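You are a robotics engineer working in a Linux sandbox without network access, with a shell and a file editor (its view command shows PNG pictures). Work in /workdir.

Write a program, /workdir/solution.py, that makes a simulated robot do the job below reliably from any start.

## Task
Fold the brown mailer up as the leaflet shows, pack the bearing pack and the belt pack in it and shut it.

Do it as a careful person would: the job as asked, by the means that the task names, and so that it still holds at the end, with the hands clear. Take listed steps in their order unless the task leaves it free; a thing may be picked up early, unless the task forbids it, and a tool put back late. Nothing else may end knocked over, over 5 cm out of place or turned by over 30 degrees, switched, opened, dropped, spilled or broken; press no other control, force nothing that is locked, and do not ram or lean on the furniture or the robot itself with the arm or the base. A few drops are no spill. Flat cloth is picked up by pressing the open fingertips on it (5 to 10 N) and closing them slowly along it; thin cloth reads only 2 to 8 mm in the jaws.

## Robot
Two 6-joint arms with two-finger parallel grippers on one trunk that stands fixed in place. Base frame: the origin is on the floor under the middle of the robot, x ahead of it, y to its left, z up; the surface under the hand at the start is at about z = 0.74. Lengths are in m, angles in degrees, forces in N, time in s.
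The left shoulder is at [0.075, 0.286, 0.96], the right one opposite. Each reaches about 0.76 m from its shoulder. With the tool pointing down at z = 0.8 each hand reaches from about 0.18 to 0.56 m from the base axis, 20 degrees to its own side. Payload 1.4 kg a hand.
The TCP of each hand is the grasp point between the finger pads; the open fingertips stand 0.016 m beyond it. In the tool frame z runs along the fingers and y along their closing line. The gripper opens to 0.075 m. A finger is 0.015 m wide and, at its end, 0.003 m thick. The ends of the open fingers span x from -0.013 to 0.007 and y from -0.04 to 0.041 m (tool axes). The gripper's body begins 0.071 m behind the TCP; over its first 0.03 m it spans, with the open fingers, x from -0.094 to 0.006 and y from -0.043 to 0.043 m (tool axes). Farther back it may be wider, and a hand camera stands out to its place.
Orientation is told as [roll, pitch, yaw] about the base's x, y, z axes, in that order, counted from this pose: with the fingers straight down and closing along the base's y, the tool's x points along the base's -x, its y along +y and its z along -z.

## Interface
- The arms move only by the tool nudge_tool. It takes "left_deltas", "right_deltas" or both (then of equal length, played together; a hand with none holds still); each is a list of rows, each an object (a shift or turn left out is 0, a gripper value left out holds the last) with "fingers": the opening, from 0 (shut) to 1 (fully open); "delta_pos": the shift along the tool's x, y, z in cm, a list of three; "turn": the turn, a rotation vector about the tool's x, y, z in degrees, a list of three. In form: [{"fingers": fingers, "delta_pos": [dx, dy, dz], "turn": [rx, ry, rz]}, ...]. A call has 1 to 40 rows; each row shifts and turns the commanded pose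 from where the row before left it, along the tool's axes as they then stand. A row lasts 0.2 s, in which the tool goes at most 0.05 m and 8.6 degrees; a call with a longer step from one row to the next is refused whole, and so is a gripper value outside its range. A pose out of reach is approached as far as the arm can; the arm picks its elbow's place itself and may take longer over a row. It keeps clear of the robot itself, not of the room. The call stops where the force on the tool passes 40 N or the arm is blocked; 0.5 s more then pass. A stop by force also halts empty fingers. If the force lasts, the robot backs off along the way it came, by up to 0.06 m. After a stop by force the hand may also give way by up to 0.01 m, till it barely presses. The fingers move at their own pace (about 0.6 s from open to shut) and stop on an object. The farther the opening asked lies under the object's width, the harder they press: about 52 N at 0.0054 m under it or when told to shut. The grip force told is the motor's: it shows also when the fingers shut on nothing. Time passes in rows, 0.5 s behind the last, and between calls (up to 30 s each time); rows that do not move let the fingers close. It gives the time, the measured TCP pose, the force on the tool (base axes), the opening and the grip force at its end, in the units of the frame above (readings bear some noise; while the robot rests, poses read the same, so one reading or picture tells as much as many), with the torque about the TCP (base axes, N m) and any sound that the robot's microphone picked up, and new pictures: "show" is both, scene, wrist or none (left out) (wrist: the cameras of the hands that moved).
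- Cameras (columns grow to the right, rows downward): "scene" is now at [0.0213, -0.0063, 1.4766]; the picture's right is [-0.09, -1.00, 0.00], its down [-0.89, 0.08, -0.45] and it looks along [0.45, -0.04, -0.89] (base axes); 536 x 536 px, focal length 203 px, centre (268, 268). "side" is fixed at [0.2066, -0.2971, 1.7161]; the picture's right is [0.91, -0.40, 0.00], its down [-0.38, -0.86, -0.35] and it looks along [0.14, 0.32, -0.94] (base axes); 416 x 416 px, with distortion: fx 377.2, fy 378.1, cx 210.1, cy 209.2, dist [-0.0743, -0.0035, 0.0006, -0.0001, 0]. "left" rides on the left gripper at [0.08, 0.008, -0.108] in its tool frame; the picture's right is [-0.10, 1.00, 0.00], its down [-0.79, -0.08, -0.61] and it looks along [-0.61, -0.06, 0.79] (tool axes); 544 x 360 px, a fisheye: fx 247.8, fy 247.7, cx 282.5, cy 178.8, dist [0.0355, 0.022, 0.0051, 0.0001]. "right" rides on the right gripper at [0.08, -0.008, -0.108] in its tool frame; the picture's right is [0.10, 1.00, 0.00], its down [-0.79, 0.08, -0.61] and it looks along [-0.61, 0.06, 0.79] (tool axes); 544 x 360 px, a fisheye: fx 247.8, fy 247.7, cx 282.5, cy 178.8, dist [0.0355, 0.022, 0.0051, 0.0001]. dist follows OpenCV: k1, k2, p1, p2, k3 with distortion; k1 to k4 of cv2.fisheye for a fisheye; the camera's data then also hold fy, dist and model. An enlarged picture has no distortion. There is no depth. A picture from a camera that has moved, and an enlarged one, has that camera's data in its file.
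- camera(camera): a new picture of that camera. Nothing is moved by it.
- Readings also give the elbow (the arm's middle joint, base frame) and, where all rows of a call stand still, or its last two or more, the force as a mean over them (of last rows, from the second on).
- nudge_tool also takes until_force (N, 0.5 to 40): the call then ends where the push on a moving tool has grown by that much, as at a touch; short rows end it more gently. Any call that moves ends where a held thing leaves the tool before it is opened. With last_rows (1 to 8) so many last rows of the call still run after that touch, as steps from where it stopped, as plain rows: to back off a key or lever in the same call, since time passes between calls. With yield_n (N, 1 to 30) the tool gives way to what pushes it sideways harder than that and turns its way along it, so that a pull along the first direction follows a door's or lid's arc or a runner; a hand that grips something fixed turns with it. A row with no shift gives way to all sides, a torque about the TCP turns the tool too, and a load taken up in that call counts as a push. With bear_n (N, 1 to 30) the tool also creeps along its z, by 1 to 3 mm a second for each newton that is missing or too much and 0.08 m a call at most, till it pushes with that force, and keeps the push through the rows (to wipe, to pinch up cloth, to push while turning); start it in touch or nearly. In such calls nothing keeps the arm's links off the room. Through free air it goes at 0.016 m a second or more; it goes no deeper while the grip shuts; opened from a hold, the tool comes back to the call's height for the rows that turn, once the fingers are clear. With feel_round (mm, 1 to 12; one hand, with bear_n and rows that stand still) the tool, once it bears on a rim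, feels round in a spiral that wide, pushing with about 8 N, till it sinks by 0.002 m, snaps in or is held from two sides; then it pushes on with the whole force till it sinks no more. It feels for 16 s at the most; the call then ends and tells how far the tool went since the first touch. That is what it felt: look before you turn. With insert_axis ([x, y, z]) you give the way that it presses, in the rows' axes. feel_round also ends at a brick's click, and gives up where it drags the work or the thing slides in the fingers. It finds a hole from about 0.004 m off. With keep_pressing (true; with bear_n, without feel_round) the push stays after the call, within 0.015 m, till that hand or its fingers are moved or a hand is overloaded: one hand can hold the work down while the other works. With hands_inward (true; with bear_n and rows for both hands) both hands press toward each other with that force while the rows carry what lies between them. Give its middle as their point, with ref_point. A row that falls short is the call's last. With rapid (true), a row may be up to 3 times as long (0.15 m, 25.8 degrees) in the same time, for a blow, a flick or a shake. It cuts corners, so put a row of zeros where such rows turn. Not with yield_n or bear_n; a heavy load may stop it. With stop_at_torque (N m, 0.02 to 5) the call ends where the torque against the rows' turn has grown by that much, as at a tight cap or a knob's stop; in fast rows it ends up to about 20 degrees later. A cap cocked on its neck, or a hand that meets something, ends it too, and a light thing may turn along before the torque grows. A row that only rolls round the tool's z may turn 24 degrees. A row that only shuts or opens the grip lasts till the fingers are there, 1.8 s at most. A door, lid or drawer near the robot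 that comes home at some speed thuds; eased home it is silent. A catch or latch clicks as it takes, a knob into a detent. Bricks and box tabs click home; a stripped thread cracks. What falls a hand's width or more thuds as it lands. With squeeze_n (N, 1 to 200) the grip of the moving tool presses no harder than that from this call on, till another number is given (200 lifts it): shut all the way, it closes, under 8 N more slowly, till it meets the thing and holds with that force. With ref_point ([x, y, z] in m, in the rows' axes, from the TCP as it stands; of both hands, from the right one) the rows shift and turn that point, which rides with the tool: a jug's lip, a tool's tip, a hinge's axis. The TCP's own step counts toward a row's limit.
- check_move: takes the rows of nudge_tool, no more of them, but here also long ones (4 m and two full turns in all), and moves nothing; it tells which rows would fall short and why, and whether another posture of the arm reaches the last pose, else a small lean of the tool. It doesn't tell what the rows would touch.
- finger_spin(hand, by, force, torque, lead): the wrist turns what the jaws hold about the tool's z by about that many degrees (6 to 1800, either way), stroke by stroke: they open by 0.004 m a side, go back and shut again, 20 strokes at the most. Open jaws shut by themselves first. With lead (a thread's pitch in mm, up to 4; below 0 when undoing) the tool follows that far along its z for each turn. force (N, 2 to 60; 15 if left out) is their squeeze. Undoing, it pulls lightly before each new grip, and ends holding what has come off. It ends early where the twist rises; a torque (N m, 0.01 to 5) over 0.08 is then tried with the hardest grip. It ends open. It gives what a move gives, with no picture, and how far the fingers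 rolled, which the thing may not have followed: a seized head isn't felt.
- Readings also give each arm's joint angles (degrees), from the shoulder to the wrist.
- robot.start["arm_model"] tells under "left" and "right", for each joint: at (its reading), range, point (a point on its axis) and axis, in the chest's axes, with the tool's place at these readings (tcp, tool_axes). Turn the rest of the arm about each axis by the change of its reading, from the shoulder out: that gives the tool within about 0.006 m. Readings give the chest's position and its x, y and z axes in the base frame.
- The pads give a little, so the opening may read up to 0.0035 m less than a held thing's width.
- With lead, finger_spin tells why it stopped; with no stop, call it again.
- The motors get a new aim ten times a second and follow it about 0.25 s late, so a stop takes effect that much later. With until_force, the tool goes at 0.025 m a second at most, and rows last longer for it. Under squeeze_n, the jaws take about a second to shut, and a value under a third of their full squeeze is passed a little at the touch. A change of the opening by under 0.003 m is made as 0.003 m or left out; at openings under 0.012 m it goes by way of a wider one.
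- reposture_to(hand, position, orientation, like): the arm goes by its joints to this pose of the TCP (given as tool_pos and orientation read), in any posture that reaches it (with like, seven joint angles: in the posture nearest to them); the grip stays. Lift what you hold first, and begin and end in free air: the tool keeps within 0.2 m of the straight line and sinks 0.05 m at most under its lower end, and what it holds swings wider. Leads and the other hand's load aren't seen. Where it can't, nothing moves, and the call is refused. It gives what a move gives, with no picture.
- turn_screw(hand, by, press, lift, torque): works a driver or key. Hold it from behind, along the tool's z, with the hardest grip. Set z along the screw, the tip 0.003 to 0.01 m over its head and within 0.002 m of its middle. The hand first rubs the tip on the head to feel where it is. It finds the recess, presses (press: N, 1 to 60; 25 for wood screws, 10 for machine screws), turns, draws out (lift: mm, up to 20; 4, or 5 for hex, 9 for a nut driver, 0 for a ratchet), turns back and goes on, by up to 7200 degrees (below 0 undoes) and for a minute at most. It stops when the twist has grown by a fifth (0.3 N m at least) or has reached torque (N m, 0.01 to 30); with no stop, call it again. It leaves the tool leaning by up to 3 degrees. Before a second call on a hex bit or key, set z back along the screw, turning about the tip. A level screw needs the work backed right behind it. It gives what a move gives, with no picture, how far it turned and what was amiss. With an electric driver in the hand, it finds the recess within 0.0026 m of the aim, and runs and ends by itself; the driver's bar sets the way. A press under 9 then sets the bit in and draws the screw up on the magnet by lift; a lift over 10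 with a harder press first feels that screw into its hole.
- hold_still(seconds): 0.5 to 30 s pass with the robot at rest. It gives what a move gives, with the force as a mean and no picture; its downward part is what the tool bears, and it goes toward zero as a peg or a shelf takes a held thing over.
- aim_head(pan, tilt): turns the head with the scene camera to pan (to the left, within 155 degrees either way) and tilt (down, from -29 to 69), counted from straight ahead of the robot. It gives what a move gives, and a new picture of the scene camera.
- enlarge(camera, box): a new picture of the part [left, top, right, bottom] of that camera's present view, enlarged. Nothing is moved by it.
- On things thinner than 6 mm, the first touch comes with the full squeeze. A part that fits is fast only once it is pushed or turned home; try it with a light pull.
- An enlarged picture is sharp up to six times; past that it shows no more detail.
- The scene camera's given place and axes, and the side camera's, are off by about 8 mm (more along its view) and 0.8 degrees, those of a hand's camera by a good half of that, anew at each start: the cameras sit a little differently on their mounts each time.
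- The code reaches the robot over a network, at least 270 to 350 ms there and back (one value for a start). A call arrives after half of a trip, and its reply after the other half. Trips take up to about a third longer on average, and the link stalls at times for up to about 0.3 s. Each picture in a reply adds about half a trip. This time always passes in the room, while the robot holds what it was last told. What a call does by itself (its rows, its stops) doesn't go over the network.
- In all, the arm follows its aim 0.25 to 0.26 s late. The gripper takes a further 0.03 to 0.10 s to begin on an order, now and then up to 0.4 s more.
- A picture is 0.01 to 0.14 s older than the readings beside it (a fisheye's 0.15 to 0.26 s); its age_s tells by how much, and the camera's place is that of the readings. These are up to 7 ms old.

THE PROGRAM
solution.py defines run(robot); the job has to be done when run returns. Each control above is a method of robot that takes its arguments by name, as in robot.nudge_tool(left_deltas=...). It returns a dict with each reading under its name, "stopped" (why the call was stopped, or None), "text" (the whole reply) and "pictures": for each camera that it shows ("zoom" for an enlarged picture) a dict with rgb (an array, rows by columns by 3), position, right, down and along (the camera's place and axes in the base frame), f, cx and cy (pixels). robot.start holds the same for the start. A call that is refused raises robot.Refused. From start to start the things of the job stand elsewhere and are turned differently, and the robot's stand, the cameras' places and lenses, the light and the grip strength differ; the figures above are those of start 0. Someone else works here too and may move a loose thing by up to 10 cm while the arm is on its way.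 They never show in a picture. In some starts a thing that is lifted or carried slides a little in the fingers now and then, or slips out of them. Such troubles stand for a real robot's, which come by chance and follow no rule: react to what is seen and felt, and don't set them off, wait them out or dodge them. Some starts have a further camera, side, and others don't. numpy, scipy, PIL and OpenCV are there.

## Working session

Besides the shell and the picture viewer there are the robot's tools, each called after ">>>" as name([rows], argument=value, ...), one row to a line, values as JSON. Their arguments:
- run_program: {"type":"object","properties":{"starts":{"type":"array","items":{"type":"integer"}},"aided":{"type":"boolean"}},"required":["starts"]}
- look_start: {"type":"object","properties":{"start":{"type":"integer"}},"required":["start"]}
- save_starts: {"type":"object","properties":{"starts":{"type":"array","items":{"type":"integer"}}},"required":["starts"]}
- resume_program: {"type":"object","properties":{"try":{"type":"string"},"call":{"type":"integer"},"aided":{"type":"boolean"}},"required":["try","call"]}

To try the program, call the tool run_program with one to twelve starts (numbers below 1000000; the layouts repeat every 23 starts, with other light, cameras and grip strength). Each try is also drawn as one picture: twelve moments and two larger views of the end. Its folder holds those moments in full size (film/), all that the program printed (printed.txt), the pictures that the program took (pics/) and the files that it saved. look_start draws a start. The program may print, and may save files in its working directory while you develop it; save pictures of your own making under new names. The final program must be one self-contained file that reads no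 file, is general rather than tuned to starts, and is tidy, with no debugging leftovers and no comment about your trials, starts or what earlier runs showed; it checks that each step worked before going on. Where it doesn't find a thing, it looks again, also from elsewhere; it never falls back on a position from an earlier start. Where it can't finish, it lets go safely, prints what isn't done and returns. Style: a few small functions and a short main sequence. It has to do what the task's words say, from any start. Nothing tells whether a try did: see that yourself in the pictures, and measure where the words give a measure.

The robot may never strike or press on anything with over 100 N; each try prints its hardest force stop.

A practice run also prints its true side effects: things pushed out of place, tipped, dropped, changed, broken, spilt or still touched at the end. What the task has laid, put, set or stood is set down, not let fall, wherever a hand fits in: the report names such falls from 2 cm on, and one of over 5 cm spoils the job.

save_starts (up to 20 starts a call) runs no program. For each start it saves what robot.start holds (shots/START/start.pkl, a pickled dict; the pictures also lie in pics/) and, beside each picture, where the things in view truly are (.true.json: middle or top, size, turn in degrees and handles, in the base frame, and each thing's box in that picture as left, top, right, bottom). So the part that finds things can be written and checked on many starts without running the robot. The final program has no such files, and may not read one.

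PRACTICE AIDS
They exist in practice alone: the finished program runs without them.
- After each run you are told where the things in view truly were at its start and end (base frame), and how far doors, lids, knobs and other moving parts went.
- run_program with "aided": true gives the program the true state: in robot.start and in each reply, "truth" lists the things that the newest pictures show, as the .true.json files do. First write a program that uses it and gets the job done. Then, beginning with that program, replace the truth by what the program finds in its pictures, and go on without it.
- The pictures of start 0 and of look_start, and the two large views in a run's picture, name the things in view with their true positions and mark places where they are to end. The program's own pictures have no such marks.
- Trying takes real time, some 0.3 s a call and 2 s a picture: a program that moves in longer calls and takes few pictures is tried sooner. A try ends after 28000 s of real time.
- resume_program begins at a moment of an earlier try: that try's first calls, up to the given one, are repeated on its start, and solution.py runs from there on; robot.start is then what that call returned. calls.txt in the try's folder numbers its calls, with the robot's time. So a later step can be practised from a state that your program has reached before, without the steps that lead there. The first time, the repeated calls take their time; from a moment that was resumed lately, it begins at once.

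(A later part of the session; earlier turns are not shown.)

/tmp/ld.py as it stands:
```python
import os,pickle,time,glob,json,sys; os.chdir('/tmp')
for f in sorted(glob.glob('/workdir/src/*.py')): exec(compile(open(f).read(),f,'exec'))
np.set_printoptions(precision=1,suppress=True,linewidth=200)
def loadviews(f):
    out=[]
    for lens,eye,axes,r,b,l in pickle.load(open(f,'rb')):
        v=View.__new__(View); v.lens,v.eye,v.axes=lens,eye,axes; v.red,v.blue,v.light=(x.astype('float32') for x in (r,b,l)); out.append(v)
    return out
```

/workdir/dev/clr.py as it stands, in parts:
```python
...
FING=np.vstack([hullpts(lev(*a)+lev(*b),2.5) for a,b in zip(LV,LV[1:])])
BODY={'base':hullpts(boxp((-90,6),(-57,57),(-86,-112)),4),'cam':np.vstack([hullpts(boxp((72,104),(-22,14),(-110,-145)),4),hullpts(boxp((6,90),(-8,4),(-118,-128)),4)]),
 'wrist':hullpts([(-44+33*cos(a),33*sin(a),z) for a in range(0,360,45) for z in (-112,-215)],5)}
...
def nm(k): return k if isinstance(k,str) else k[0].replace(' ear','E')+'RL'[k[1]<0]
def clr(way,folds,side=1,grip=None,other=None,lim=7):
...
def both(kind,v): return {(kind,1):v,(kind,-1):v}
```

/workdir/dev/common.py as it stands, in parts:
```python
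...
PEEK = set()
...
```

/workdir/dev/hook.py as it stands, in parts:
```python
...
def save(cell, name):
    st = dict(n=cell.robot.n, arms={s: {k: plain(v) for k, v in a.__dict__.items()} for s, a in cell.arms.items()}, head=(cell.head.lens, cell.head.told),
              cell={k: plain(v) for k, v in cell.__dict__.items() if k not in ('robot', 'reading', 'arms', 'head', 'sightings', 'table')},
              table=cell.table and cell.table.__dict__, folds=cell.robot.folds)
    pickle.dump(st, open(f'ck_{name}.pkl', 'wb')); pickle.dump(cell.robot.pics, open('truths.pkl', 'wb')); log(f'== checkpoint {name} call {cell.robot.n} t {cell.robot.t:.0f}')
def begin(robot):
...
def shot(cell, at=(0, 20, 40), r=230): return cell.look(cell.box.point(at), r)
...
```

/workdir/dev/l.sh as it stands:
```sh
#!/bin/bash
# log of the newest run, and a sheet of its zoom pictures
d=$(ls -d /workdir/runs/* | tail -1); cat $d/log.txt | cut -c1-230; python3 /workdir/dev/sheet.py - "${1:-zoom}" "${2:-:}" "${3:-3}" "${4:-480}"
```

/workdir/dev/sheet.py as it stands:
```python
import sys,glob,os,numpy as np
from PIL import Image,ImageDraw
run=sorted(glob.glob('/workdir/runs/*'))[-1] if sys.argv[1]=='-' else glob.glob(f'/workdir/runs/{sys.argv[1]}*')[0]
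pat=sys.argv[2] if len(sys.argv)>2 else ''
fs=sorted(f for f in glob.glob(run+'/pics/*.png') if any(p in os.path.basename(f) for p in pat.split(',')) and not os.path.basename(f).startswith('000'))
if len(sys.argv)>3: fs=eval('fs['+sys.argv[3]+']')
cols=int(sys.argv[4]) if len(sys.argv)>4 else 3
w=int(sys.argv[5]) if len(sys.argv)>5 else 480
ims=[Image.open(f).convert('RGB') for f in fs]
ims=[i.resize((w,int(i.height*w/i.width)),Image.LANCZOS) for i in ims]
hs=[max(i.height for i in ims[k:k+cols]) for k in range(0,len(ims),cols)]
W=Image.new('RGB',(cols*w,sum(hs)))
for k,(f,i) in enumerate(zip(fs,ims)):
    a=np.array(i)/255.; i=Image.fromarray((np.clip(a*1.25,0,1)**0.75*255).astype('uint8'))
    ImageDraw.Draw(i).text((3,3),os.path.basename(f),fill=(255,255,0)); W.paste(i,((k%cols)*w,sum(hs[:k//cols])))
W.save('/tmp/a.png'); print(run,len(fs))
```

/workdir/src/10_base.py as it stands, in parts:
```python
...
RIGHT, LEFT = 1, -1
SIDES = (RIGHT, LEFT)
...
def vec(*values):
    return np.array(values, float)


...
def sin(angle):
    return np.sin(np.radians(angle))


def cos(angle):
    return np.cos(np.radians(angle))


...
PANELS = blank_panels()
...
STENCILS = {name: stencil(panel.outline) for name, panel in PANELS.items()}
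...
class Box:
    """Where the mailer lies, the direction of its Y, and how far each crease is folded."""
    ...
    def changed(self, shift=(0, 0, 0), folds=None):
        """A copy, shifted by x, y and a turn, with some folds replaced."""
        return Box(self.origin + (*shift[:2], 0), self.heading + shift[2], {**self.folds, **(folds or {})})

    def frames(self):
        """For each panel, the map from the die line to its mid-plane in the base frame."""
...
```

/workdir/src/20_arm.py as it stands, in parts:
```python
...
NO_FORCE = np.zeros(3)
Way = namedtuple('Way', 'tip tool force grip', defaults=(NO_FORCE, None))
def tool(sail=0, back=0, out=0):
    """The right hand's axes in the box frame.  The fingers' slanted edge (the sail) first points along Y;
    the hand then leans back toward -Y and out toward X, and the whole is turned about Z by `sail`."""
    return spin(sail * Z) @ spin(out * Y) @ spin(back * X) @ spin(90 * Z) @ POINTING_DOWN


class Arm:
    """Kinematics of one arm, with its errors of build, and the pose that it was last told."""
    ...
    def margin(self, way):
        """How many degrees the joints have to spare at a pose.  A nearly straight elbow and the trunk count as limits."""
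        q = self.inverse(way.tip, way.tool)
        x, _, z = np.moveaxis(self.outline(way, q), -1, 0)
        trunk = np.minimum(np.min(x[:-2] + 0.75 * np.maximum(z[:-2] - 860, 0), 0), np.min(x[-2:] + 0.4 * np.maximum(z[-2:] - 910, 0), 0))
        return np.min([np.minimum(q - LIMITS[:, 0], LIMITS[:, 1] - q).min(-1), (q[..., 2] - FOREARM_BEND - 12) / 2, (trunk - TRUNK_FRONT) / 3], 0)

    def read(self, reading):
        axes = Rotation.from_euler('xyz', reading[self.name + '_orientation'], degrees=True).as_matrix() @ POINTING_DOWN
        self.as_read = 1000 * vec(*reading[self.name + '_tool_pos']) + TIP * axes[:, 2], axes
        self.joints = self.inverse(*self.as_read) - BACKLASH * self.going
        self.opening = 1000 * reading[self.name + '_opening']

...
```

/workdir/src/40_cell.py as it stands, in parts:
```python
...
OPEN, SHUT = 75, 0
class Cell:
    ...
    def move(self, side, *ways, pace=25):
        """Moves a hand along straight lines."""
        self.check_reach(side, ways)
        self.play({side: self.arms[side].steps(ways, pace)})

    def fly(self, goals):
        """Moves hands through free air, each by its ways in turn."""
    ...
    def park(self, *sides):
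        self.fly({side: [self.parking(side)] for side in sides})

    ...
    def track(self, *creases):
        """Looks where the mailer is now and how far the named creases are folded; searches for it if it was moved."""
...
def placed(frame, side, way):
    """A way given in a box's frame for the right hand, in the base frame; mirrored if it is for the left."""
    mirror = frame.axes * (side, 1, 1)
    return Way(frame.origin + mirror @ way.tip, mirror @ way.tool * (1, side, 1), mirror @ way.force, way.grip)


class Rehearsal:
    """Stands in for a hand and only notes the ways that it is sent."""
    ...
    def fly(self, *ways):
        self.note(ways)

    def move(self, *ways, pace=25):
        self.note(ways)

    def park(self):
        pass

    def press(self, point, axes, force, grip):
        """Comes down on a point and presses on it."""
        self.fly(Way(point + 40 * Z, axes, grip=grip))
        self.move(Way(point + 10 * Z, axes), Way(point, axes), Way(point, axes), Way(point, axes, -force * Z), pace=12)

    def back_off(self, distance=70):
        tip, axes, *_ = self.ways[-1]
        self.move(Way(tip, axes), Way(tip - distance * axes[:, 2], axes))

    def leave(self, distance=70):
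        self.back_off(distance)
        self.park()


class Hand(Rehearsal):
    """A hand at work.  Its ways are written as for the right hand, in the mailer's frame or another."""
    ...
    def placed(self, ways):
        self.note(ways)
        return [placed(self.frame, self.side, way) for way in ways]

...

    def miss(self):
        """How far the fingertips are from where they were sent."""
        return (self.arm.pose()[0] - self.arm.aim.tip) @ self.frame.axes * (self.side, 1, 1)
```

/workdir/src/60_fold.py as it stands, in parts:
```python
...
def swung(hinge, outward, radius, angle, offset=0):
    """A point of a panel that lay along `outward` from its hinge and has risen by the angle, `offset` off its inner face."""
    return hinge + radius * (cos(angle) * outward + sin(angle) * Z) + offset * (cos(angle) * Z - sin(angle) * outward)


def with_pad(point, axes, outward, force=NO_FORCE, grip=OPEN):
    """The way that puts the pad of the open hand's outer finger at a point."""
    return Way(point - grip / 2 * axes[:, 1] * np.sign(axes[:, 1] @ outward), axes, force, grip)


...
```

```bash
cd /workdir; cat >> dev/clr.py <<'EOF'
from scipy.ndimage import distance_transform_edt
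DM={n:(distance_transform_edt(~STENCILS[n])/2).astype('float32') for n in PANELS}
def thin(p,sp): return p[np.unique(np.round(p/sp).astype(int),axis=0,return_index=True)[1]]
FT=thin(FING,4); BT=thin(np.vstack(list(BODY.values())),7)
def gap(way,folds,skip=(),grip=None,dmin=0,frames=None):
    """least distance of the right hand (beyond dmin from the tip) to the card and the table"""
    g=(way.grip if grip is None else grip) or 0; f=FT[FT[:,2]<=-dmin]+(0,g/2,0); P=way.tip+np.vstack([f,f*(1,-1,1),BT])@way.tool.T
    best=(P[len(f)*2:,2].min()-12,'table')
    for n,(ax,o) in (frames or Box((0,0,0),90,folds).frames()).items():
        if n in skip: continue
        L=(P-o)@ax; u,v=np.clip(L[:,:2]*2+600.5,0,1199).astype(int).T
        best=min(best,(float(np.hypot(DM[n][v,u],L[:,2]).min()-1.5),nm(n)))
    return best
ARMS={s:Arm(s) for s in SIDES}
for a in ARMS.values(): a.opening=0
def reach(way,side=1,box=Box((420,0,740),0)): return float(ARMS[side].margin(placed(box,side,way)))
EOF
cat > /tmp/c2.py <<'EOF'
exec(open('/workdir/dev/clr.py').read())
import itertools
F={'front':90,'back':79,'lid':18,**both('front ear',-20),**both('back ear',-5)}
def ear(end,wall,angle,axes,r=36,h=22,gap=5):
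    fr=Box((0,0,0),90,{'front':wall,'back':wall,('front ear',1):angle,('back ear',1):angle}).frames()[('front ear' if end<0 else 'back ear',1)]
    return Way(fr[1]+fr[0]@vec(85+r,end*(52.5+h),-gap),axes,grip=0)
for end,name,wall in ((1,'back ear',79),(-1,'front ear',90)):
  G=dict(F)
  if end>0: G['front ear',1]=80
  for a in (-15,20,45,70,90,110,130,150):
    G[name,1]=a; fr=Box((0,0,0),90,G).frames(); out=[]
    for s,b,o in itertools.product((-30,0,30,60,90,120),(0,10,20,30,38),(-45,-30,-15,0,15,30,45,60)):
        w=ear(end,wall,a,tool(s,b,o)); r=reach(w)
        if r<5: continue
        g,n=gap(w,G,skip=[(name,1)],dmin=14,frames=fr); out.append((min(g,22),r,s,b,o,n))
    out.sort(reverse=True); print(name,a,w.tip)
    for s in (-30,0,30,60,90,120): print('    ',s,[f'{b},{o}:{g:.0f}/{r:.0f}' for g,r,s_,b,o,n in out if s_==s and g>5][:7])
EOF
time python3 /tmp/c2.py
```

```text
back ear -15 [118.5  70.6  20.4]
     -30 ['20,45:9/47', '0,45:9/41', '10,45:8/47']
     0 ['0,45:17/24', '30,45:16/47', '20,45:14/41', '10,45:13/33', '38,45:11/47', '0,30:8/22']
     30 ['20,45:21/22', '10,45:21/7', '30,45:20/32', '38,45:11/38']
     60 ['38,45:11/12', '38,30:10/25', '30,30:7/18']
     90 ['38,-45:14/39']
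     120 ['30,-45:12/11', '20,-45:7/17']
back ear 20 [120.5  49.2  24.5]
     -30 ['20,45:22/42', '30,45:22/36', '10,45:22/50', '0,45:20/45', '38,45:15/33', '38,30:11/42', '0,60:7/42']
     0 ['30,45:22/49', '20,45:21/44', '10,45:18/37', '0,45:16/28', '38,45:15/42', '38,30:10/45', '0,60:7/28']
     30 ['30,45:22/36', '20,45:18/27', '38,45:15/38', '10,45:15/15', '38,30:7/44']
     60 ['30,45:21/9', '38,45:15/19', '38,-30:11/42', '38,30:5/29']
     90 ['38,-45:21/34', '30,-45:17/35', '38,-30:8/45', '20,-45:7/38']
     120 ['20,-45:22/18', '30,-45:22/11', '10,-45:8/23']
back ear 45 [114.   35.2  27.3]
     -30 ['10,45:22/46', '20,45:22/39', '30,45:22/33', '0,45:21/47', '38,30:21/39', '38,45:18/30', '30,30:13/43']
     0 ['30,45:22/45', '20,45:18/46', '38,45:18/38', '38,30:15/42', '10,45:13/39', '0,45:10/31', '0,60:10/28']
     30 ['38,45:18/39', '30,45:14/38', '10,60:9/10', '20,45:8/30', '20,60:7/24']
     60 ['38,-30:18/39', '38,45:14/22', '30,45:7/14', '30,-30:7/46']
     90 ['38,-45:20/31', '38,-30:18/42', '30,-30:15/44', '30,-45:14/32', '20,-30:13/48', '0,-30:13/44', '10,-30:12/48']
     120 ['30,-45:22/13', '38,-45:22/6', '20,-45:21/19', '0,-30:11/29', '10,-45:10/25', '38,-30:7/6']
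back ear 70 [102.   25.2  29.2]
     -30 ['10,45:21/44', '20,45:17/37', '0,45:16/48', '30,45:13/32', '30,30:13/42', '0,60:12/44', '10,60:11/34']
     0 ['30,45:20/42', '38,45:20/36', '0,60:12/28', '10,60:11/32', '20,45:9/46', '38,30:9/39', '20,60:8/37']
     30 ['38,45:12/40', '10,60:11/14', '20,60:8/26', '30,45:5/39']
     60 ['30,-30:15/46', '38,-30:14/39', '38,-15:9/47']
     90 ['38,-30:16/40', '20,-30:16/47', '30,-30:16/42', '10,-30:15/48', '0,-30:14/44', '38,-45:9/30', '30,-45:8/31']
     120 ['38,-45:17/9', '30,-45:14/16', '10,-30:10/27', '20,-45:9/22', '0,-30:8/31', '38,-30:5/9']
back ear 90 [90.  21.4 30. ]
     -30 ['0,60:12/43', '10,45:12/43', '10,60:11/32', '0,45:7/47', '20,45:7/37', '20,60:6/20', '20,30:6/44']
     0 ['30,45:12/40', '10,60:11/32', '0,60:10/29', '20,60:9/38', '38,45:9/36', '30,60:6/34']
     30 ['20,60:7/26', '38,-15:6/43', '30,60:6/26']
     60 ['38,-30:9/40', '30,-30:8/47', '20,-30:8/46', '38,-15:7/47']
     90 ['0,-30:13/43', '20,-30:13/48', '10,-30:13/47', '30,-30:13/43', '38,-30:13/40', '38,-45:5/30']
     120 ['10,-30:11/28', '0,-30:9/33', '20,-30:8/23', '38,-45:8/12', '20,-45:5/24', '30,-45:5/18']
back ear 110 [77.4 21.8 29.9]
     -30 ['30,30:8/42', '0,60:8/43']
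     0 ['20,60:9/40', '30,60:6/33']
     30 ['38,-30:9/42', '38,-15:6/43']
     60 ['30,-30:8/49', '20,-30:7/45', '20,-45:5/46']
     90 ['0,-30:17/42', '10,-30:15/46', '20,-30:13/50', '30,-30:13/45', '38,-30:13/42']
     120 ['10,-30:14/30', '0,-30:14/34', '38,-45:9/14', '20,-30:8/25', '30,-45:7/20']
back ear 130 [65.7 26.5 29. ]
     -30 ['38,30:10/43', '0,60:8/45', '20,45:6/40']
     0 []
     30 ['38,-30:5/43']
     60 ['30,-30:12/49', '38,-30:7/45']
     90 ['0,-30:19/40', '10,-30:17/45', '20,-30:16/48', '30,-30:16/47', '38,-30:13/44']
     120 ['0,-30:14/35', '10,-30:12/31', '30,-45:7/21', '38,-45:6/16']
back ear 150 [56.3 34.8 27.4]
     -30 []
     0 []
     30 []
     60 ['30,-30:6/47']
     90 ['0,-30:13/38', '10,-30:12/43', '20,-30:9/47', '30,-30:8/50']
     120 ['0,-30:12/36', '30,-45:7/22', '20,-45:5/27']
front ear -15 [118.5 -66.6  23.5]
     -30 ['0,15:22/34', '10,0:22/29', '0,30:22/25', '10,15:22/24', '20,0:22/21', '30,0:22/18', '20,15:22/18']
     0 ['0,15:22/35', '0,30:22/31', '0,45:22/28', '10,0:22/24', '10,15:22/23', '10,45:22/21', '10,30:22/21']
     30 ['10,45:22/39', '10,30:22/35', '10,15:22/33', '20,45:22/31', '20,30:22/29', '20,15:22/25', '30,45:22/25']
     60 ['30,15:22/41', '38,30:22/41', '38,15:22/38', '30,0:22/36', '38,0:22/32', '30,-15:22/31', '38,-15:22/24']
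     90 ['30,0:22/49', '38,0:22/46', '38,15:22/43', '20,-15:22/39', '30,-15:22/34', '0,-30:22/32', '10,-30:22/32']
     120 ['10,-15:22/32', '0,-15:22/31', '20,0:22/26', '0,-30:22/26', '10,-30:22/26', '20,-15:22/26', '20,-30:22/26']
front ear 20 [120.5 -44.9  23.5]
     -30 ['0,30:22/32', '10,15:22/31', '20,15:22/25', '10,30:22/24', '0,45:22/24', '30,15:22/22', '20,30:22/21']
     0 ['10,45:22/28', '10,30:22/28', '20,45:22/22', '20,30:22/22', '20,15:22/22', '20,0:22/22', '30,45:22/18']
     30 ['30,45:22/32', '30,30:22/30', '20,0:22/29', '30,15:22/28', '38,30:22/26', '30,0:22/25', '38,15:22/25']
     60 ['38,15:22/45', '30,0:22/43', '38,0:22/37', '38,-15:22/29', '20,0:20/45', '38,-45:19/9', '38,-30:19/22']
     90 ['38,0:22/49', '30,0:22/47', '30,-15:22/39', '38,-15:22/36', '30,-30:22/25', '38,-30:22/22', '30,-45:22/13']
     120 ['10,-30:22/30', '20,-30:22/23', '30,0:22/18', '20,-45:22/18', '10,-45:22/17', '30,-15:22/17', '30,-45:22/16']
front ear 45 [114.  -30.6  23.5]
     -30 ['0,30:22/37', '10,30:22/29', '0,45:22/29', '20,30:22/26', '10,45:22/25', '30,30:22/25', '20,45:22/23']
     0 ['10,45:22/33', '20,45:22/27', '20,30:22/27', '30,45:22/23', '30,30:22/23', '30,15:22/23', '38,30:22/21']
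     30 ['38,30:22/31', '30,0:22/30', '38,15:22/29', '38,0:22/28', '30,45:21/37', '30,15:21/32', '30,30:20/35']
     60 ['38,0:22/41', '38,-15:19/32', '30,0:17/48', '30,-15:16/40', '38,15:13/49', '20,-15:12/44', '0,-15:10/38']
     90 ['38,0:22/47', '30,0:22/45', '38,-15:22/40', '38,-30:21/26', '38,-45:19/17', '20,0:19/42', '30,-15:17/43']
     120 ['20,-45:22/21', '30,-15:22/17', '30,-45:22/17', '30,-30:22/16', '38,-15:22/11', '38,-30:22/9', '38,-45:19/9']
front ear 70 [102.  -20.4  23.5]
     -30 ['0,45:22/33', '10,45:22/29', '20,45:22/26', '20,30:19/30', '30,45:18/22', '10,30:18/33', '38,45:14/19']
     0 ['20,45:22/31', '30,45:22/26', '30,30:22/26', '38,30:22/24', '30,15:19/26', '38,15:16/24', '38,45:14/24']
     30 ['38,15:21/33', '38,30:20/34', '38,0:19/31', '30,0:18/33', '38,45:14/36', '20,-15:9/33', '30,15:8/36']
     60 ['38,0:16/45', '38,-15:14/36', '30,-15:13/43', '20,-15:13/47', '10,-15:11/42', '30,0:6/48']
     90 ['38,-15:19/43', '30,-15:16/46', '0,0:15/33', '38,0:13/45', '10,0:13/37', '20,-15:12/49', '30,0:12/43']
     120 ['38,-30:22/11', '38,-45:19/12', '30,-45:18/18', '30,-15:18/18', '38,-15:18/12', '30,-30:16/18', '10,0:13/30']
front ear 90 [ 90.  -16.5  23.5]
     -30 ['0,45:22/34', '10,45:21/30', '20,45:14/28', '20,30:12/31', '20,15:8/34', '10,30:8/34', '30,45:8/24']
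     0 ['30,45:22/28', '30,30:17/28', '20,45:15/32', '38,45:14/25', '38,30:14/25', '30,15:11/28', '20,30:6/32']
     30 ['38,15:17/34', '38,45:12/37', '38,30:12/36', '30,0:11/34', '38,0:10/32', '20,-15:7/34', '10,-30:6/32']
     60 ['38,0:11/47', '20,-15:11/46', '38,-15:10/38', '30,-15:9/46', '10,-15:7/40']
     90 ['38,-15:17/45', '30,-15:14/48', '20,-15:12/48', '10,-15:12/44', '0,0:11/31', '0,-15:11/40', '10,0:10/35']
     120 ['38,-30:15/14', '38,-45:14/14', '30,-15:14/20', '20,-15:12/26', '0,0:12/35', '38,-15:10/15', '10,0:9/31']
front ear 110 [ 77.4 -17.   23.5]
     -30 ['0,45:14/34', '10,45:12/30', '20,15:8/34', '10,30:7/34', '30,0:7/34', '0,60:6/30', '10,60:5/22']
     0 ['30,45:13/27', '38,45:9/25', '20,45:9/32', '30,30:8/27', '20,30:7/32', '20,0:6/32', '20,15:6/32']
     30 ['38,15:11/34', '20,-15:8/34', '38,30:7/35', '38,45:7/37', '30,0:7/34', '10,-30:6/31']
     60 ['38,0:11/48', '20,-15:8/45', '10,-15:8/39']
     90 ['38,-15:12/46', '0,0:12/30', '30,-15:12/50', '10,-15:12/43', '20,-15:12/47', '0,-15:11/39', '10,0:10/34']
     120 ['30,-15:15/22', '20,-15:11/28', '0,0:11/34', '10,0:9/33', '38,-30:8/16', '38,-15:8/17', '10,-15:7/33']
front ear 130 [ 65.7 -21.7  23.5]
     -30 ['0,45:10/32', '0,60:6/29']
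     0 ['20,45:9/30', '20,0:9/30', '20,15:9/30', '20,-15:9/30', '20,30:8/30', '20,-30:5/24']
     30 ['38,45:9/35', '38,30:8/34']
     60 ['10,-15:8/38', '30,0:6/46', '38,0:6/48']
     90 ['0,0:16/29', '10,0:15/34', '20,0:13/38', '30,0:13/42', '38,0:13/44', '20,-15:8/46', '10,-15:7/43']
     120 ['10,0:13/34', '38,-15:12/19', '30,-15:11/25', '0,0:8/33', '20,-15:7/30', '20,0:6/30']
front ear 150 [ 56.3 -30.2  23.5]
     -30 []
     0 ['10,45:7/33', '10,30:6/33', '10,-30:6/15', '10,0:5/34', '10,15:5/35', '10,-15:5/26', '10,60:5/33']
     30 []
     60 ['20,0:5/41']
     90 ['20,0:13/38', '10,0:12/34', '30,0:12/42', '0,0:11/29', '38,0:10/45']
     120 ['20,0:8/32', '30,0:7/27', '38,-15:6/22']
real	0m9.318s
user	0m9.108s
sys	0m0.268s
```

```bash
cd /workdir; python3 - <<'EOF'
import re
s=open('src/40_cell.py').read()
s=s.replace('''    def park(self):
        pass

    def press''','''    def park(self):
        pass

    def look(self):
        pass

    def press''')
s=s.replace('''    def miss(self):''','''    def look(self):
        """Sets the frame anew where the mailer is seen now."""
        self.cell.track()
        self.frame = self.cell.box

    def miss(self):''')
open('src/40_cell.py','w').write(s)
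EOF
cat > src/62_sides.py <<'EOF'
ON_FRONT_WALL = Way(vec(48, -54.5, 26), tool(90, 30, -5))


def hold_front_wall(holder):
    tip, axes, *_ = ON_FRONT_WALL
    holder.fly(Way(tip + (30, -8, 70), axes, grip=48))
    holder.move(Way(tip - 3 * Y, axes), Way(tip, axes), Way(tip, axes, grip=SHUT))


def release_front_wall(holder):
    tip, axes, *_ = ON_FRONT_WALL
    holder.move(Way(tip, axes), Way(tip, axes, grip=36), Way(tip + (30, -8, 70), axes))
    holder.park()


def behind_ear(end, angle, effort=0, radius=36):
    """The shut fingers behind the front (-1) or back (+1) ear."""
    wall = 85 if end < 0 else 79
    up, inward = swung(0, end * Y, 1, wall), swung(0, end * Y, 0, wall, 1)
    push = cos(angle) * inward - sin(angle) * X
    axes = tool(90, 35, -8) if end < 0 else tool(90, np.interp(angle, (20, 130), (38, 27)), np.interp(angle, (0, 45), (-44, -32)))
    return Way(vec(85, end * 52.5, 1.5) + 22 * up + radius * (cos(angle) * X + sin(angle) * inward) - 4 * push, axes, effort * push, SHUT)


def fold_ear(hand, end, start, over=150):
    hand.fly(behind_ear(end, start, radius=100)._replace(tip=behind_ear(end, start).tip + (70, 0, 30)))
    hand.move(behind_ear(end, start)._replace(tip=behind_ear(end, start).tip + 35 * X),
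              *[behind_ear(end, angle, np.interp(angle, (0, 30), (0, 1.5))) for angle in np.linspace(start, over, 18)])
    hand.move(*[behind_ear(end, angle) for angle in np.linspace(over, 65, 7)])
    hand.back_off()


def fold_ears(hand, holder):
    hold_front_wall(holder)
    hand.look()
    fold_ear(hand, -1, -45)
    fold_ear(hand, 1, -22)
    hand.park()
    release_front_wall(holder)


def roll_side_wall(hand, holder):
    """Lifts the side flap, leads it over the ears and pinches it together till its tabs are in their slots."""
    def pushing(point, out, grip=SHUT, force=NO_FORCE):
        return with_pad(point, tool(0, 35, out), -X, force, grip)

    def under(angle):
        return pushing(swung(vec(88.2, -10, 1.5), X, 100, angle, -3), np.interp(angle, (40, 90), (45, 25)))

    def over(angle):
        point = swung(vec(85, -10, 60), X, 42, angle, -3)
        return pushing(point, np.interp(angle, (90, 150), (25, 0)), np.interp(angle, (90, 120, 170), (SHUT, 30, 58)), swung(0, X, 0, angle, 2.5))

    hold_front_wall(holder)
    hand.look()
    hand.fly(pushing(vec(250, -20, 40), 45))
    holder.move(ON_FRONT_WALL._replace(tip=ON_FRONT_WALL.tip + (0, 4, 32)))
    hand.move(pushing(vec(228, -20, 7), 45), pushing(vec(188, -20, 7), 45), under(15))
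    holder.move(ON_FRONT_WALL._replace(force=-5 * Z))
    hand.move(*[under(angle) for angle in range(20, 91, 10)])
    hand.move(*[over(angle) for angle in range(90, 196, 7)])
    hand.move(pushing(vec(47, -10, 42), 0, 48), pushing(vec(54, -10, 30), 0, 39))
    hand.move(*[pushing(vec(91 - grip, -10, 30), 0, grip) for grip in (32, 26, 20, 14)], Way(vec(85, -10, 30), tool(0, 35), grip=SHUT))
    hand.move(Way(vec(85, -10, 30), tool(0, 35), grip=40))
    hand.leave()
    release_front_wall(holder)


EOF
cat > /tmp/c3.py <<'EOF'
exec(open('/workdir/dev/clr.py').read())
a,b=Rehearsal(1),Rehearsal(-1); roll_side_wall(a,b)
F={'front':85,'back':80,'lid':18,**both('front ear',80),**both('back ear',80)}
sk=[(k,1) for k in('outer','rim','inner')]
for w in a.ways: print(w.tip,w.grip,'%.0f %s'%gap(w,F,sk),'%.0f %.0f'%(reach(w),reach(w,-1)), [x for x in clr(w,F,other=ON_FRONT_WALL).split(', ') if 'HANDS' in x])
a,b=Rehearsal(1),Rehearsal(-1); fold_ears(a,b)
print(min(reach(w) for w in a.ways),min(reach(w) for w in b.ways))
EOF
python3 /tmp/c3.py | awk 'NR%2==0'
```

```text
[228. -20.   7.] 0 3 table 25 25 []
[185.6 -10.   24.5] 0 20 table 28 28 []
[176.3 -10.   48.9] 0 45 table 28 28 []
[154.8 -10.   76.2] 0 66 frontER 28 28 []
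[125.2 -10.   94.4] 0 51 frontER 32 32 []
[ 91.2 -10.  101.5] 0 44 frontER 34 34 []
[ 86.1 -10.  100.7] 7.0 37 tuck 34 34 []
[ 82.8 -10.   97.3] 21.0 21 tuck 34 34 []
[ 79.5 -10.   93.2] 32.8 12 tuck 33 33 []
[ 75.5 -10.   88.2] 40.64 13 tuck 32 32 ['HANDS 36']
[ 73.2 -10.   81.7] 48.480000000000004 14 tuck 31 31 ['HANDS 23']
[ 72.9 -10.   72.4] 56.32000000000001 16 tuck 28 28 ['HANDS 18']
[ 72.  -10.   62.3] 58.0 13 frontER 28 28 ['HANDS 12']
[ 72.7 -10.   52. ] 58.0 8 frontER 28 28 ['HANDS 8']
[ 73.5 -10.   30. ] 39 -1 frontER 28 28 ['HANDS 18']
[ 78. -10.  30.] 26 -1 frontER 28 28 ['HANDS 23']
[ 84. -10.  30.] 14 -1 frontER 28 28 ['HANDS 29']
[ 85. -10.  30.] 40 10 frontER 28 28 ['HANDS 30']
[ 85.  -50.2  87.3] 40 25 front 19 19 ['HANDS 38']
```

```bash
cd /workdir; python3 - <<'EOF'
s=open('src/62_sides.py').read()
s=s.replace("Way(vec(48, -54.5, 26), tool(90, 30, -5))","Way(vec(50, -55, 32), tool(90, 35, -5))")
s=s.replace("(90, 150), (25, 0))","(90, 150), (25, 12))").replace("vec(47, -10, 42), 0, 48), pushing(vec(54, -10, 30), 0, 39)","vec(47, -10, 42), 10, 46), pushing(vec(54, -10, 30), 5, 39)")
open('src/62_sides.py','w').write(s)
EOF
cat > dev/x.py <<'EOF'
def run(robot):
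    cell = begin(robot); PEEK.update(['fold_ear', 'hold_front_wall'])
    cell.box = cell.box.changed(folds={'front': 75, 'lid': 16, **{('front ear', s): -23 for s in SIDES}, **{('back ear', s): -5 for s in SIDES}})
    for side in SIDES:
        fold_ears(Hand(cell, side), Hand(cell, -side))
        cell.box = cell.box.changed(folds={('front ear', side): 80, ('back ear', side): 80}); cell.track(*cell.box.folds); save(cell, f'ears{side}')
EOF
python3 dev/mk.py dev/x.py 043 j4
```

```text
resume 043_start0 call 138
dry run: worst margin [np.float64(12.695858121596237), ('left', array([-202.,  -68.,   63.]))]
```

>>> resume_program(try="043_start0", call=138, aided=true)

```text
start 0: the program ran to its end; ended at 442 s after 40 calls; force stops 0; side effects: none; picture: runs/044_start0/film.png
truly, at the start (base frame, m): brown mailer middle [0.391, -0.078, 0.741], turned -73.0 degrees; bearing pack middle [0.341, 0.198, 0.748], turned -30.0 degrees; brown mailer inside top [0.395, -0.077, 0.743], turned -73.0 degrees; belt pack middle [0.318, -0.303, 0.748], turned -83.0 degrees; brown mailer right front ear middle [0.347, -0.205, 0.741], turned to -0.0 degrees (shut 90.0, open 0.0); brown mailer left front ear middle [0.283, 0.001, 0.741], turned to -0.0 degrees (shut 90.0, open 0.0); brown mailer left inner wall middle [0.337, 0.095, 0.741], turned to 0.0 degrees (shut 90.0, open 0.0); brown mailer left wall top middle [0.347, 0.065, 0.741], turned to 0.0 degrees (shut 90.0, open 0.0); brown mailer right outer wall middle [0.426, -0.19, 0.741], turned to -0.0 degrees (shut 90.0, open 0.0); brown mailer right wall top middle [0.436, -0.221, 0.741], turned to 0.0 degrees (shut 90.0, open 0.0); brown mailer left outer wall middle [0.356, 0.034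, 0.741], turned to -0.0 degrees (shut 90.0, open 0.0); brown mailer front wall middle [0.314, -0.102, 0.741], turned to 0.0 degrees (shut 90.0, open 0.0); brown mailer right inner wall middle [0.445, -0.252, 0.741], turned to 0.0 degrees (shut 90.0, open 0.0); brown mailer left back ear middle [0.436, 0.049, 0.741], turned to 0.0 degrees (shut 90.0, open 0.0); brown mailer right back ear middle [0.5, -0.157, 0.741], turned to 0.0 degrees (shut 90.0, open 0.0); brown mailer back wall middle [0.469, -0.054, 0.741], turned to -0.0 degrees (shut 90.0, open 0.0)
truly, at the end (base frame, m): brown mailer middle [0.432, 0.027, 0.741], turned -71.0 degrees; bearing pack middle [0.301, 0.347, 0.748], turned 11.0 degrees; brown mailer inside top [0.436, 0.028, 0.743], turned -71.0 degrees; belt pack middle [0.671, -0.308, 0.748], turned -1.0 degrees; brown mailer left inner wall middle [0.372, 0.198, 0.742], turned to 0.1 degrees (shut 90.0, open 0.0); brown mailer left wall top middle [0.383, 0.168, 0.742], turned to -0.1 degrees (shut 90.0, open 0.0); silicone sock middle [0.323, 0.498, 0.75], turned -90.0 degrees; brown mailer left front ear middle [0.37, 0.099, 0.772], turned to 79.6 degrees (shut 90.0, open 0.0); brown mailer left outer wall middle [0.394, 0.138, 0.742], turned to 0.3 degrees (shut 90.0, open 0.0); brown mailer left lid wing middle [0.483, 0.148, 0.844], turned to -0.0 degrees (shut 90.0, open 0.0); brown mailer left back ear middle [0.445, 0.127, 0.776], turned to 75.2 degrees (shut 90.0, open 0.0); brown mailer right front ear middle [0.429, -0.069, 0.772], turned to 77.5 degrees (shut 90.0, open 0.0); brown mailer right inner wall middle [0.492, -0.145, 0.742], turned to 0.6 degrees (shut 90.0, open 0.0); brown mailer front wall middle [0.379, 0.008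, 0.77], turned to 81.1 degrees (shut 90.0, open 0.0); brown mailer right wall top middle [0.482, -0.115, 0.742], turned to -0.6 degrees (shut 90.0, open 0.0); brown mailer right outer wall middle [0.471, -0.084, 0.742], turned to 0.2 degrees (shut 90.0, open 0.0)
truly, parts that move: brown mailer right front ear turns from 90 (shut) to 0 (open) degrees: -0 at the start, -30.9 to 163.8 on the way, 77.5 at the end; brown mailer left front ear turns from 90 (shut) to 0 (open) degrees: -0 at the start, -30.9 to 163.8 on the way, 79.6 at the end; brown mailer left inner wall turns from 90 (shut) to 0 (open) degrees: 0 at the start, 0 to 0.2 on the way, 0.1 at the end; brown mailer left wall top turns from 90 (shut) to 0 (open) degrees: 0 at the start, -0.1 to 0 on the way, -0.1 at the end; brown mailer right outer wall turns from 90 (shut) to 0 (open) degrees: -0 at the start, -0 to 0.4 on the way, 0.2 at the end; brown mailer right wall top turns from 90 (shut) to 0 (open) degrees: 0 at the start, -0.6 to 0 on the way, -0.6 at the end; brown mailer left outer wall turns from 90 (shut) to 0 (open) degrees: -0 at the start, -0 to 0.8 on the way, 0.3 at the end; brown mailer front wall turns from 90 (shut) to 0 (open) degrees: 0 at the start, 0 to 148.3 on the way, 81.1 at the end
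```

```bash
cd /workdir; dev/l.sh zoom : 4 380
```

```text
139 348s l aim [-80. -63. 102.] err [ 3.4 -0.3  0.4] F [1. 1. 3.] o 48.4
140 351s l aim [-50. -55.  32.] err [1.7 3.2 3.5] F [-2. -2.  3.] o 2.4
  [141] TRUE [0.424, 0.028, 0.742] 21.0 tilt 0 frontEL=-23 front=84 back=77 backEL=-5 lid=16 frontER=-23
  [142] TRUE [0.424, 0.028, 0.742] 21.0 tilt 0 frontEL=-23 front=84 back=77 backEL=-5 lid=16 frontER=-23
  seen [426.2  22.5 740.3] 20.4 lid=16 back=79 front=75 frontER=-23 frontEL=-23 backER=-5 backEL=-5
143 357s r aim [178. -83.  51.] err [ 3.5 -1.5 -0.8] F [-1. -6.  1.] o 0.0
144 363s r aim [ 56. -33.  25.] err [ 7.4  1.8 -0.6] F [ 3.  9. -2.] o 0.0
  [145] TRUE [0.431, 0.033, 0.742] 22.0 tilt 0 frontER=164 frontEL=-23 front=83 backER=-5 back=75 backEL=-5
146 366s r aim [104. -24.  26.] err [ 0.1 -1.5 -2.2] F [ 1.  7. -3.] o 0.0
  [147] TRUE [0.431, 0.032, 0.742] 21.0 tilt 0 frontER=90 frontEL=-23 front=83 backER=-5 back=75 backEL=-5
148 368s r aim [144. -32.  83.] err [ 1.2 -0.4  0.1] F [-1. -1. -4.] o 0.0
149 371s r aim [187.  74.  50.] err [-1.7 -2.7 -1.5] F [-1.  1.  3.] o 0.0
150 376s r aim [56. 36. 27.] err [-1.1  8.5  6.8] F [ 3. -8.  3.] o 0.0
  [151] TRUE [0.431, 0.031, 0.742] 21.0 tilt 0 frontEL=-23 backER=-5 front=83 frontER=90 back=73 lid=16
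152 379s r aim [104.  26.  29.] err [-1.  -0.8 -0.6] F [-1. -7.  3.] o 0.0
  [153] TRUE [0.43, 0.03, 0.742] 21.0 tilt 0 backER=-5 frontER=88 frontEL=-23 front=83 back=73 backEL=-5
154 382s r aim [142.  -5.  79.] err [-0.6  0.9  1.2] F [ 1.  7. -2.] o 0.0
155 386s r aim [ 232. -301.  190.] err [ 2.1 -0.3  1.3] F [-0.  4.  3.] o 0.0
156 389s l aim [-80. -69. 102.] err [ 0.3 -5.   0.1] F [ 5.  2. -1.] o 35.6
157 392s l aim [-330.  -92.  190.] err [ 0.5 -3.2 -1.1] F [ 2. -1. -4.] o 35.6
  [158] TRUE [0.43, 0.03, 0.741] 21.0 tilt 0 frontEL=-23 backEL=-5 frontER=88 front=81 lid=16
  seen [431.5  24.7 740.3] 20.7 lid=17 back=73 front=83 frontER=65 frontEL=-24 backER=45 backEL=-5
== checkpoint ears1 call 158 t 392
159 398s r aim [ 80. -63. 102.] err [3.6 0.1 0.6] F [-0. -8.  2.] o 47.6
160 401s r aim [ 50. -55.  32.] err [ 5.6 -2.8 -0.5] F [ 1. -8.  3.] o 2.4
  [161] TRUE [0.427, 0.028, 0.742] 20.0 tilt 0 frontER=78 front=86 backER=-5 back=72 lid=15 frontEL=-23
  [162] TRUE [0.427, 0.028, 0.742] 20.0 tilt 0 frontER=78 front=86 backER=-5 back=72 lid=15 frontEL=-23
  seen [429.1  22.6 740.3] 19.8 lid=17 back=73 front=83 frontER=65 frontEL=-24 backER=45 backEL=-5
163 406s l aim [-178.  -83.   51.] err [ 0.3  0.6 -2.1] F [1. 1. 3.] o 0.0
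164 411s l aim [-56. -33.  25.] err [ 2.  -2.1  2.8] F [-5. -0.  3.] o 0.0
  [165] TRUE [0.432, 0.028, 0.742] 20.0 tilt 0 frontEL=164 frontER=78 front=86 backEL=-5 back=72 backER=-5
166 414s l aim [-104.  -24.   26.] err [-1.8 -3.8 -6.2] F [ 5.  3. -4.] o 0.0
  [167] TRUE [0.432, 0.029, 0.742] 20.0 tilt 0 frontEL=89 frontER=78 front=86 backEL=-5 backER=-5
168 417s l aim [-144.  -32.   83.] err [ 1.3 -1.5 -2.8] F [ 5.  3. -1.] o 0.0
169 419s l aim [-187.   74.   50.] err [ 0.9 -1.1 -0.6] F [ 2. -0.  5.] o 0.0
170 425s l aim [-56.  36.  27.] err [ 9.6  5.3 10.1] F [-4. -5.  3.] o 0.0
  [171] TRUE [0.434, 0.024, 0.742] 18.0 tilt 0 backEL=140 frontER=78 frontEL=89 front=86 back=62 lid=15 backER=-5
172 428s l aim [-104.   26.   29.] err [-3.7 -2.9 -6.3] F [ 5.  2. -4.] o 0.0
  [173] TRUE [0.433, 0.026, 0.742] 19.0 tilt 0 frontER=78 backEL=75 frontEL=80 front=86 back=64 backER=-5
174 431s l aim [-142.   -5.   79.] err [-0.6  0.2 -1.6] F [ 5.  2. -3.] o 0.0
175 434s l aim [-330.  -98.  190.] err [0.4 1.5 0.2] F [ 0. -1. -4.] o 0.0
176 437s r aim [ 80. -59. 102.] err [-0.9  0.5  1. ] F [-1. -0. -4.] o 36.4
177 441s r aim [ 235. -301.  190.] err [-0.1 -1.9  0.6] F [1. 5. 2.] o 36.4
  [178] TRUE [0.432, 0.027, 0.741] 19.0 tilt 0 frontEL=80 backEL=75 frontER=78 front=81
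  seen [433.9  21.4 740.3] 18.9 lid=17 back=64 front=65 frontER=49 frontEL=56 backER=-5 backEL=77
== checkpoint ears-1 call 178 t 441
/workdir/runs/044_start0 15
```

View /tmp/a.png

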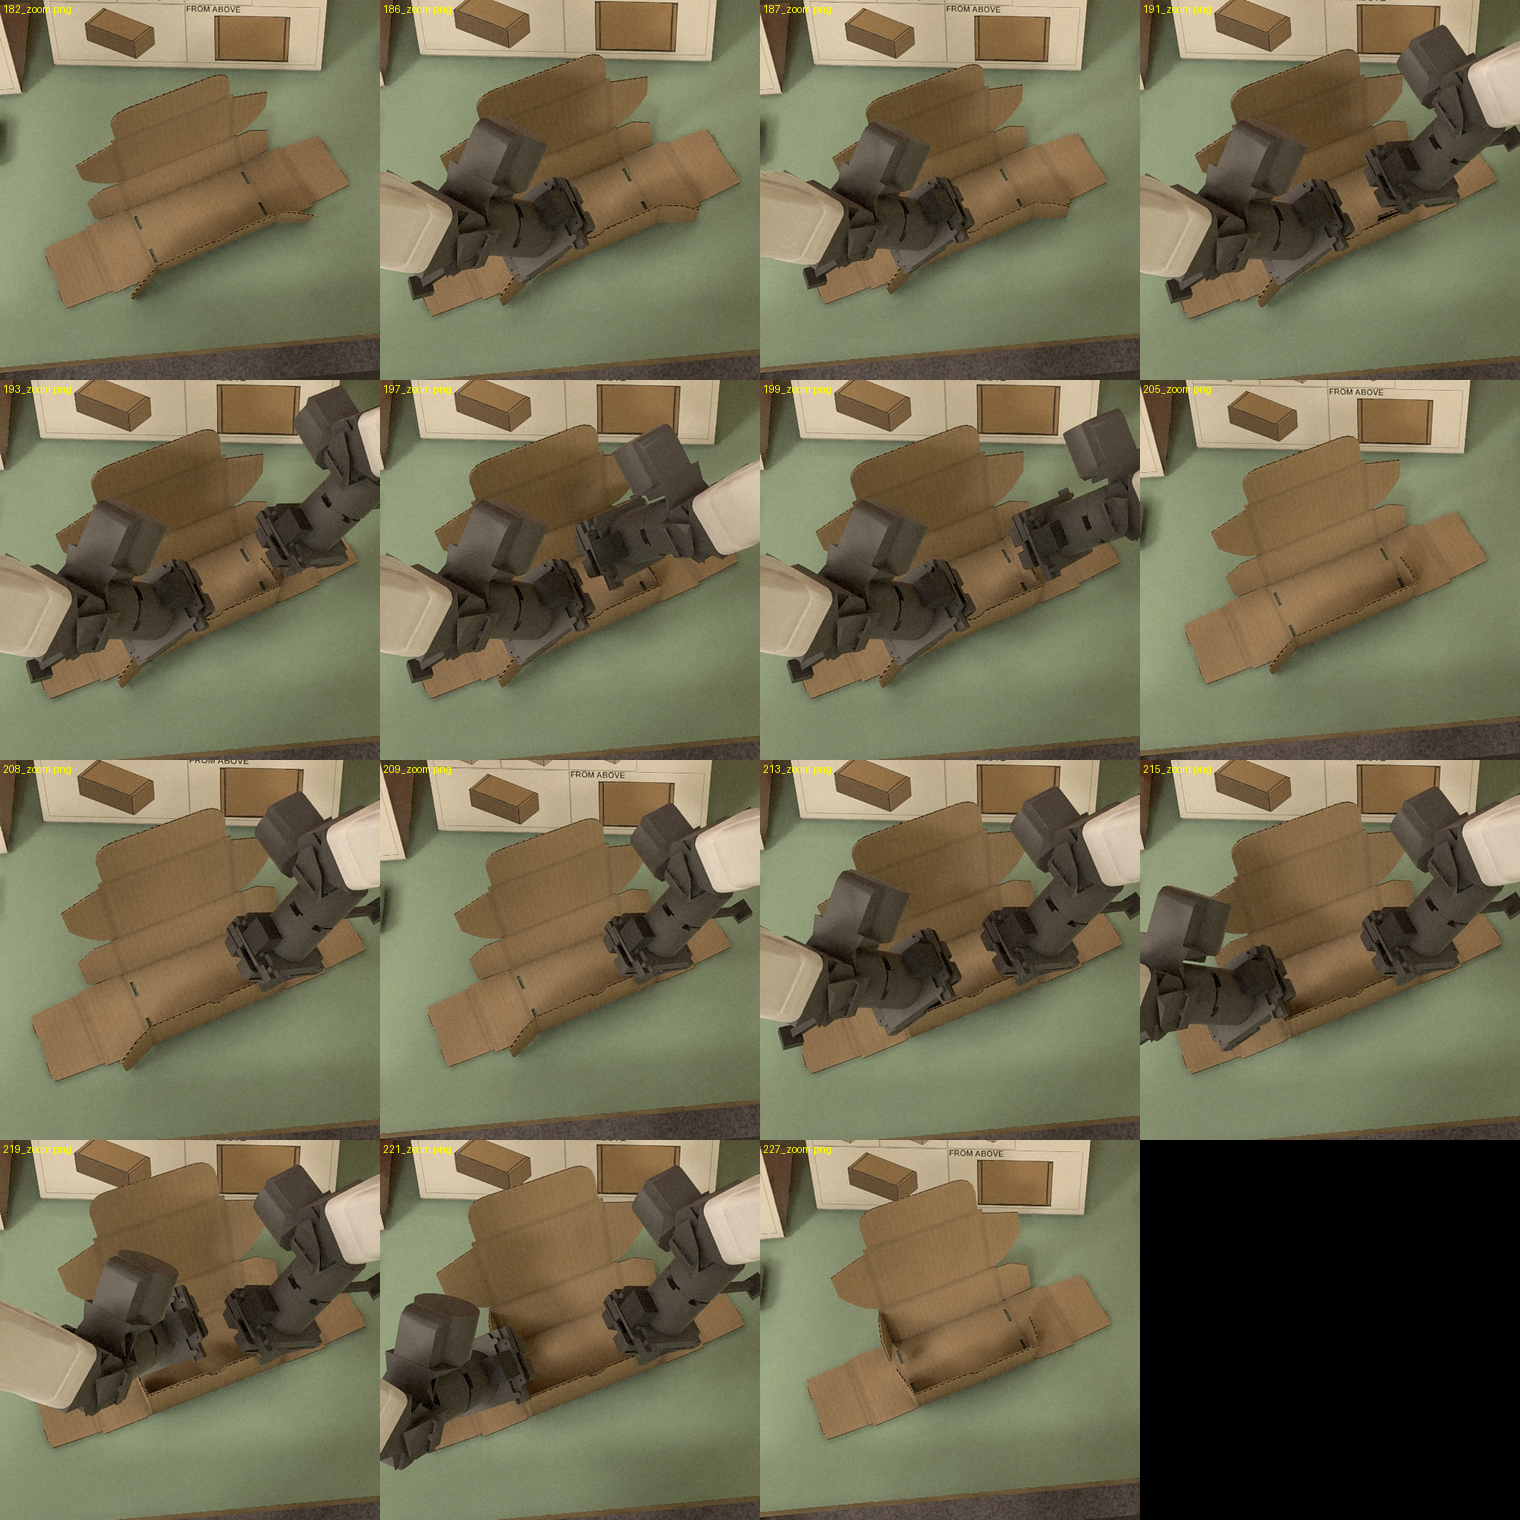

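```bash
cd /workdir; python3 - <<'EOF'
s=open('src/62_sides.py').read()
s=s.replace("Way(tip, axes, grip=SHUT))\n\n\ndef release","Way(tip, axes, grip=SHUT))\n    holder.move(Way(tip, axes, -10 * Z))\n\n\ndef release")
s=s.replace("force=-5 * Z","force=-10 * Z")
open('src/62_sides.py','w').write(s)
EOF
cat > dev/x.py <<'EOF'
def run(robot):
    cell = begin(robot); PEEK.update(['roll_side_wall'])
    cell.box = cell.box.changed(folds={'front': 81, 'back': 64, ('front ear', 1): 78, ('front ear', -1): 80, ('back ear', -1): 75, ('back ear', 1): -5})
    if hasattr(robot, 'hold_still'):
        shot(cell); cell.robot.hold_still(seconds=25); shot(cell)
    roll_side_wall(Hand(cell, LEFT), Hand(cell, RIGHT))
    shot(cell, r=130); save(cell, 'sideL')
EOF
python3 dev/mk.py dev/x.py 044 ears-1
```

```text
resume 044_start0 call 178
dry run: worst margin [np.float64(2.0500521995899894), ('left', array([-250.,  -20.,   40.]))]
```

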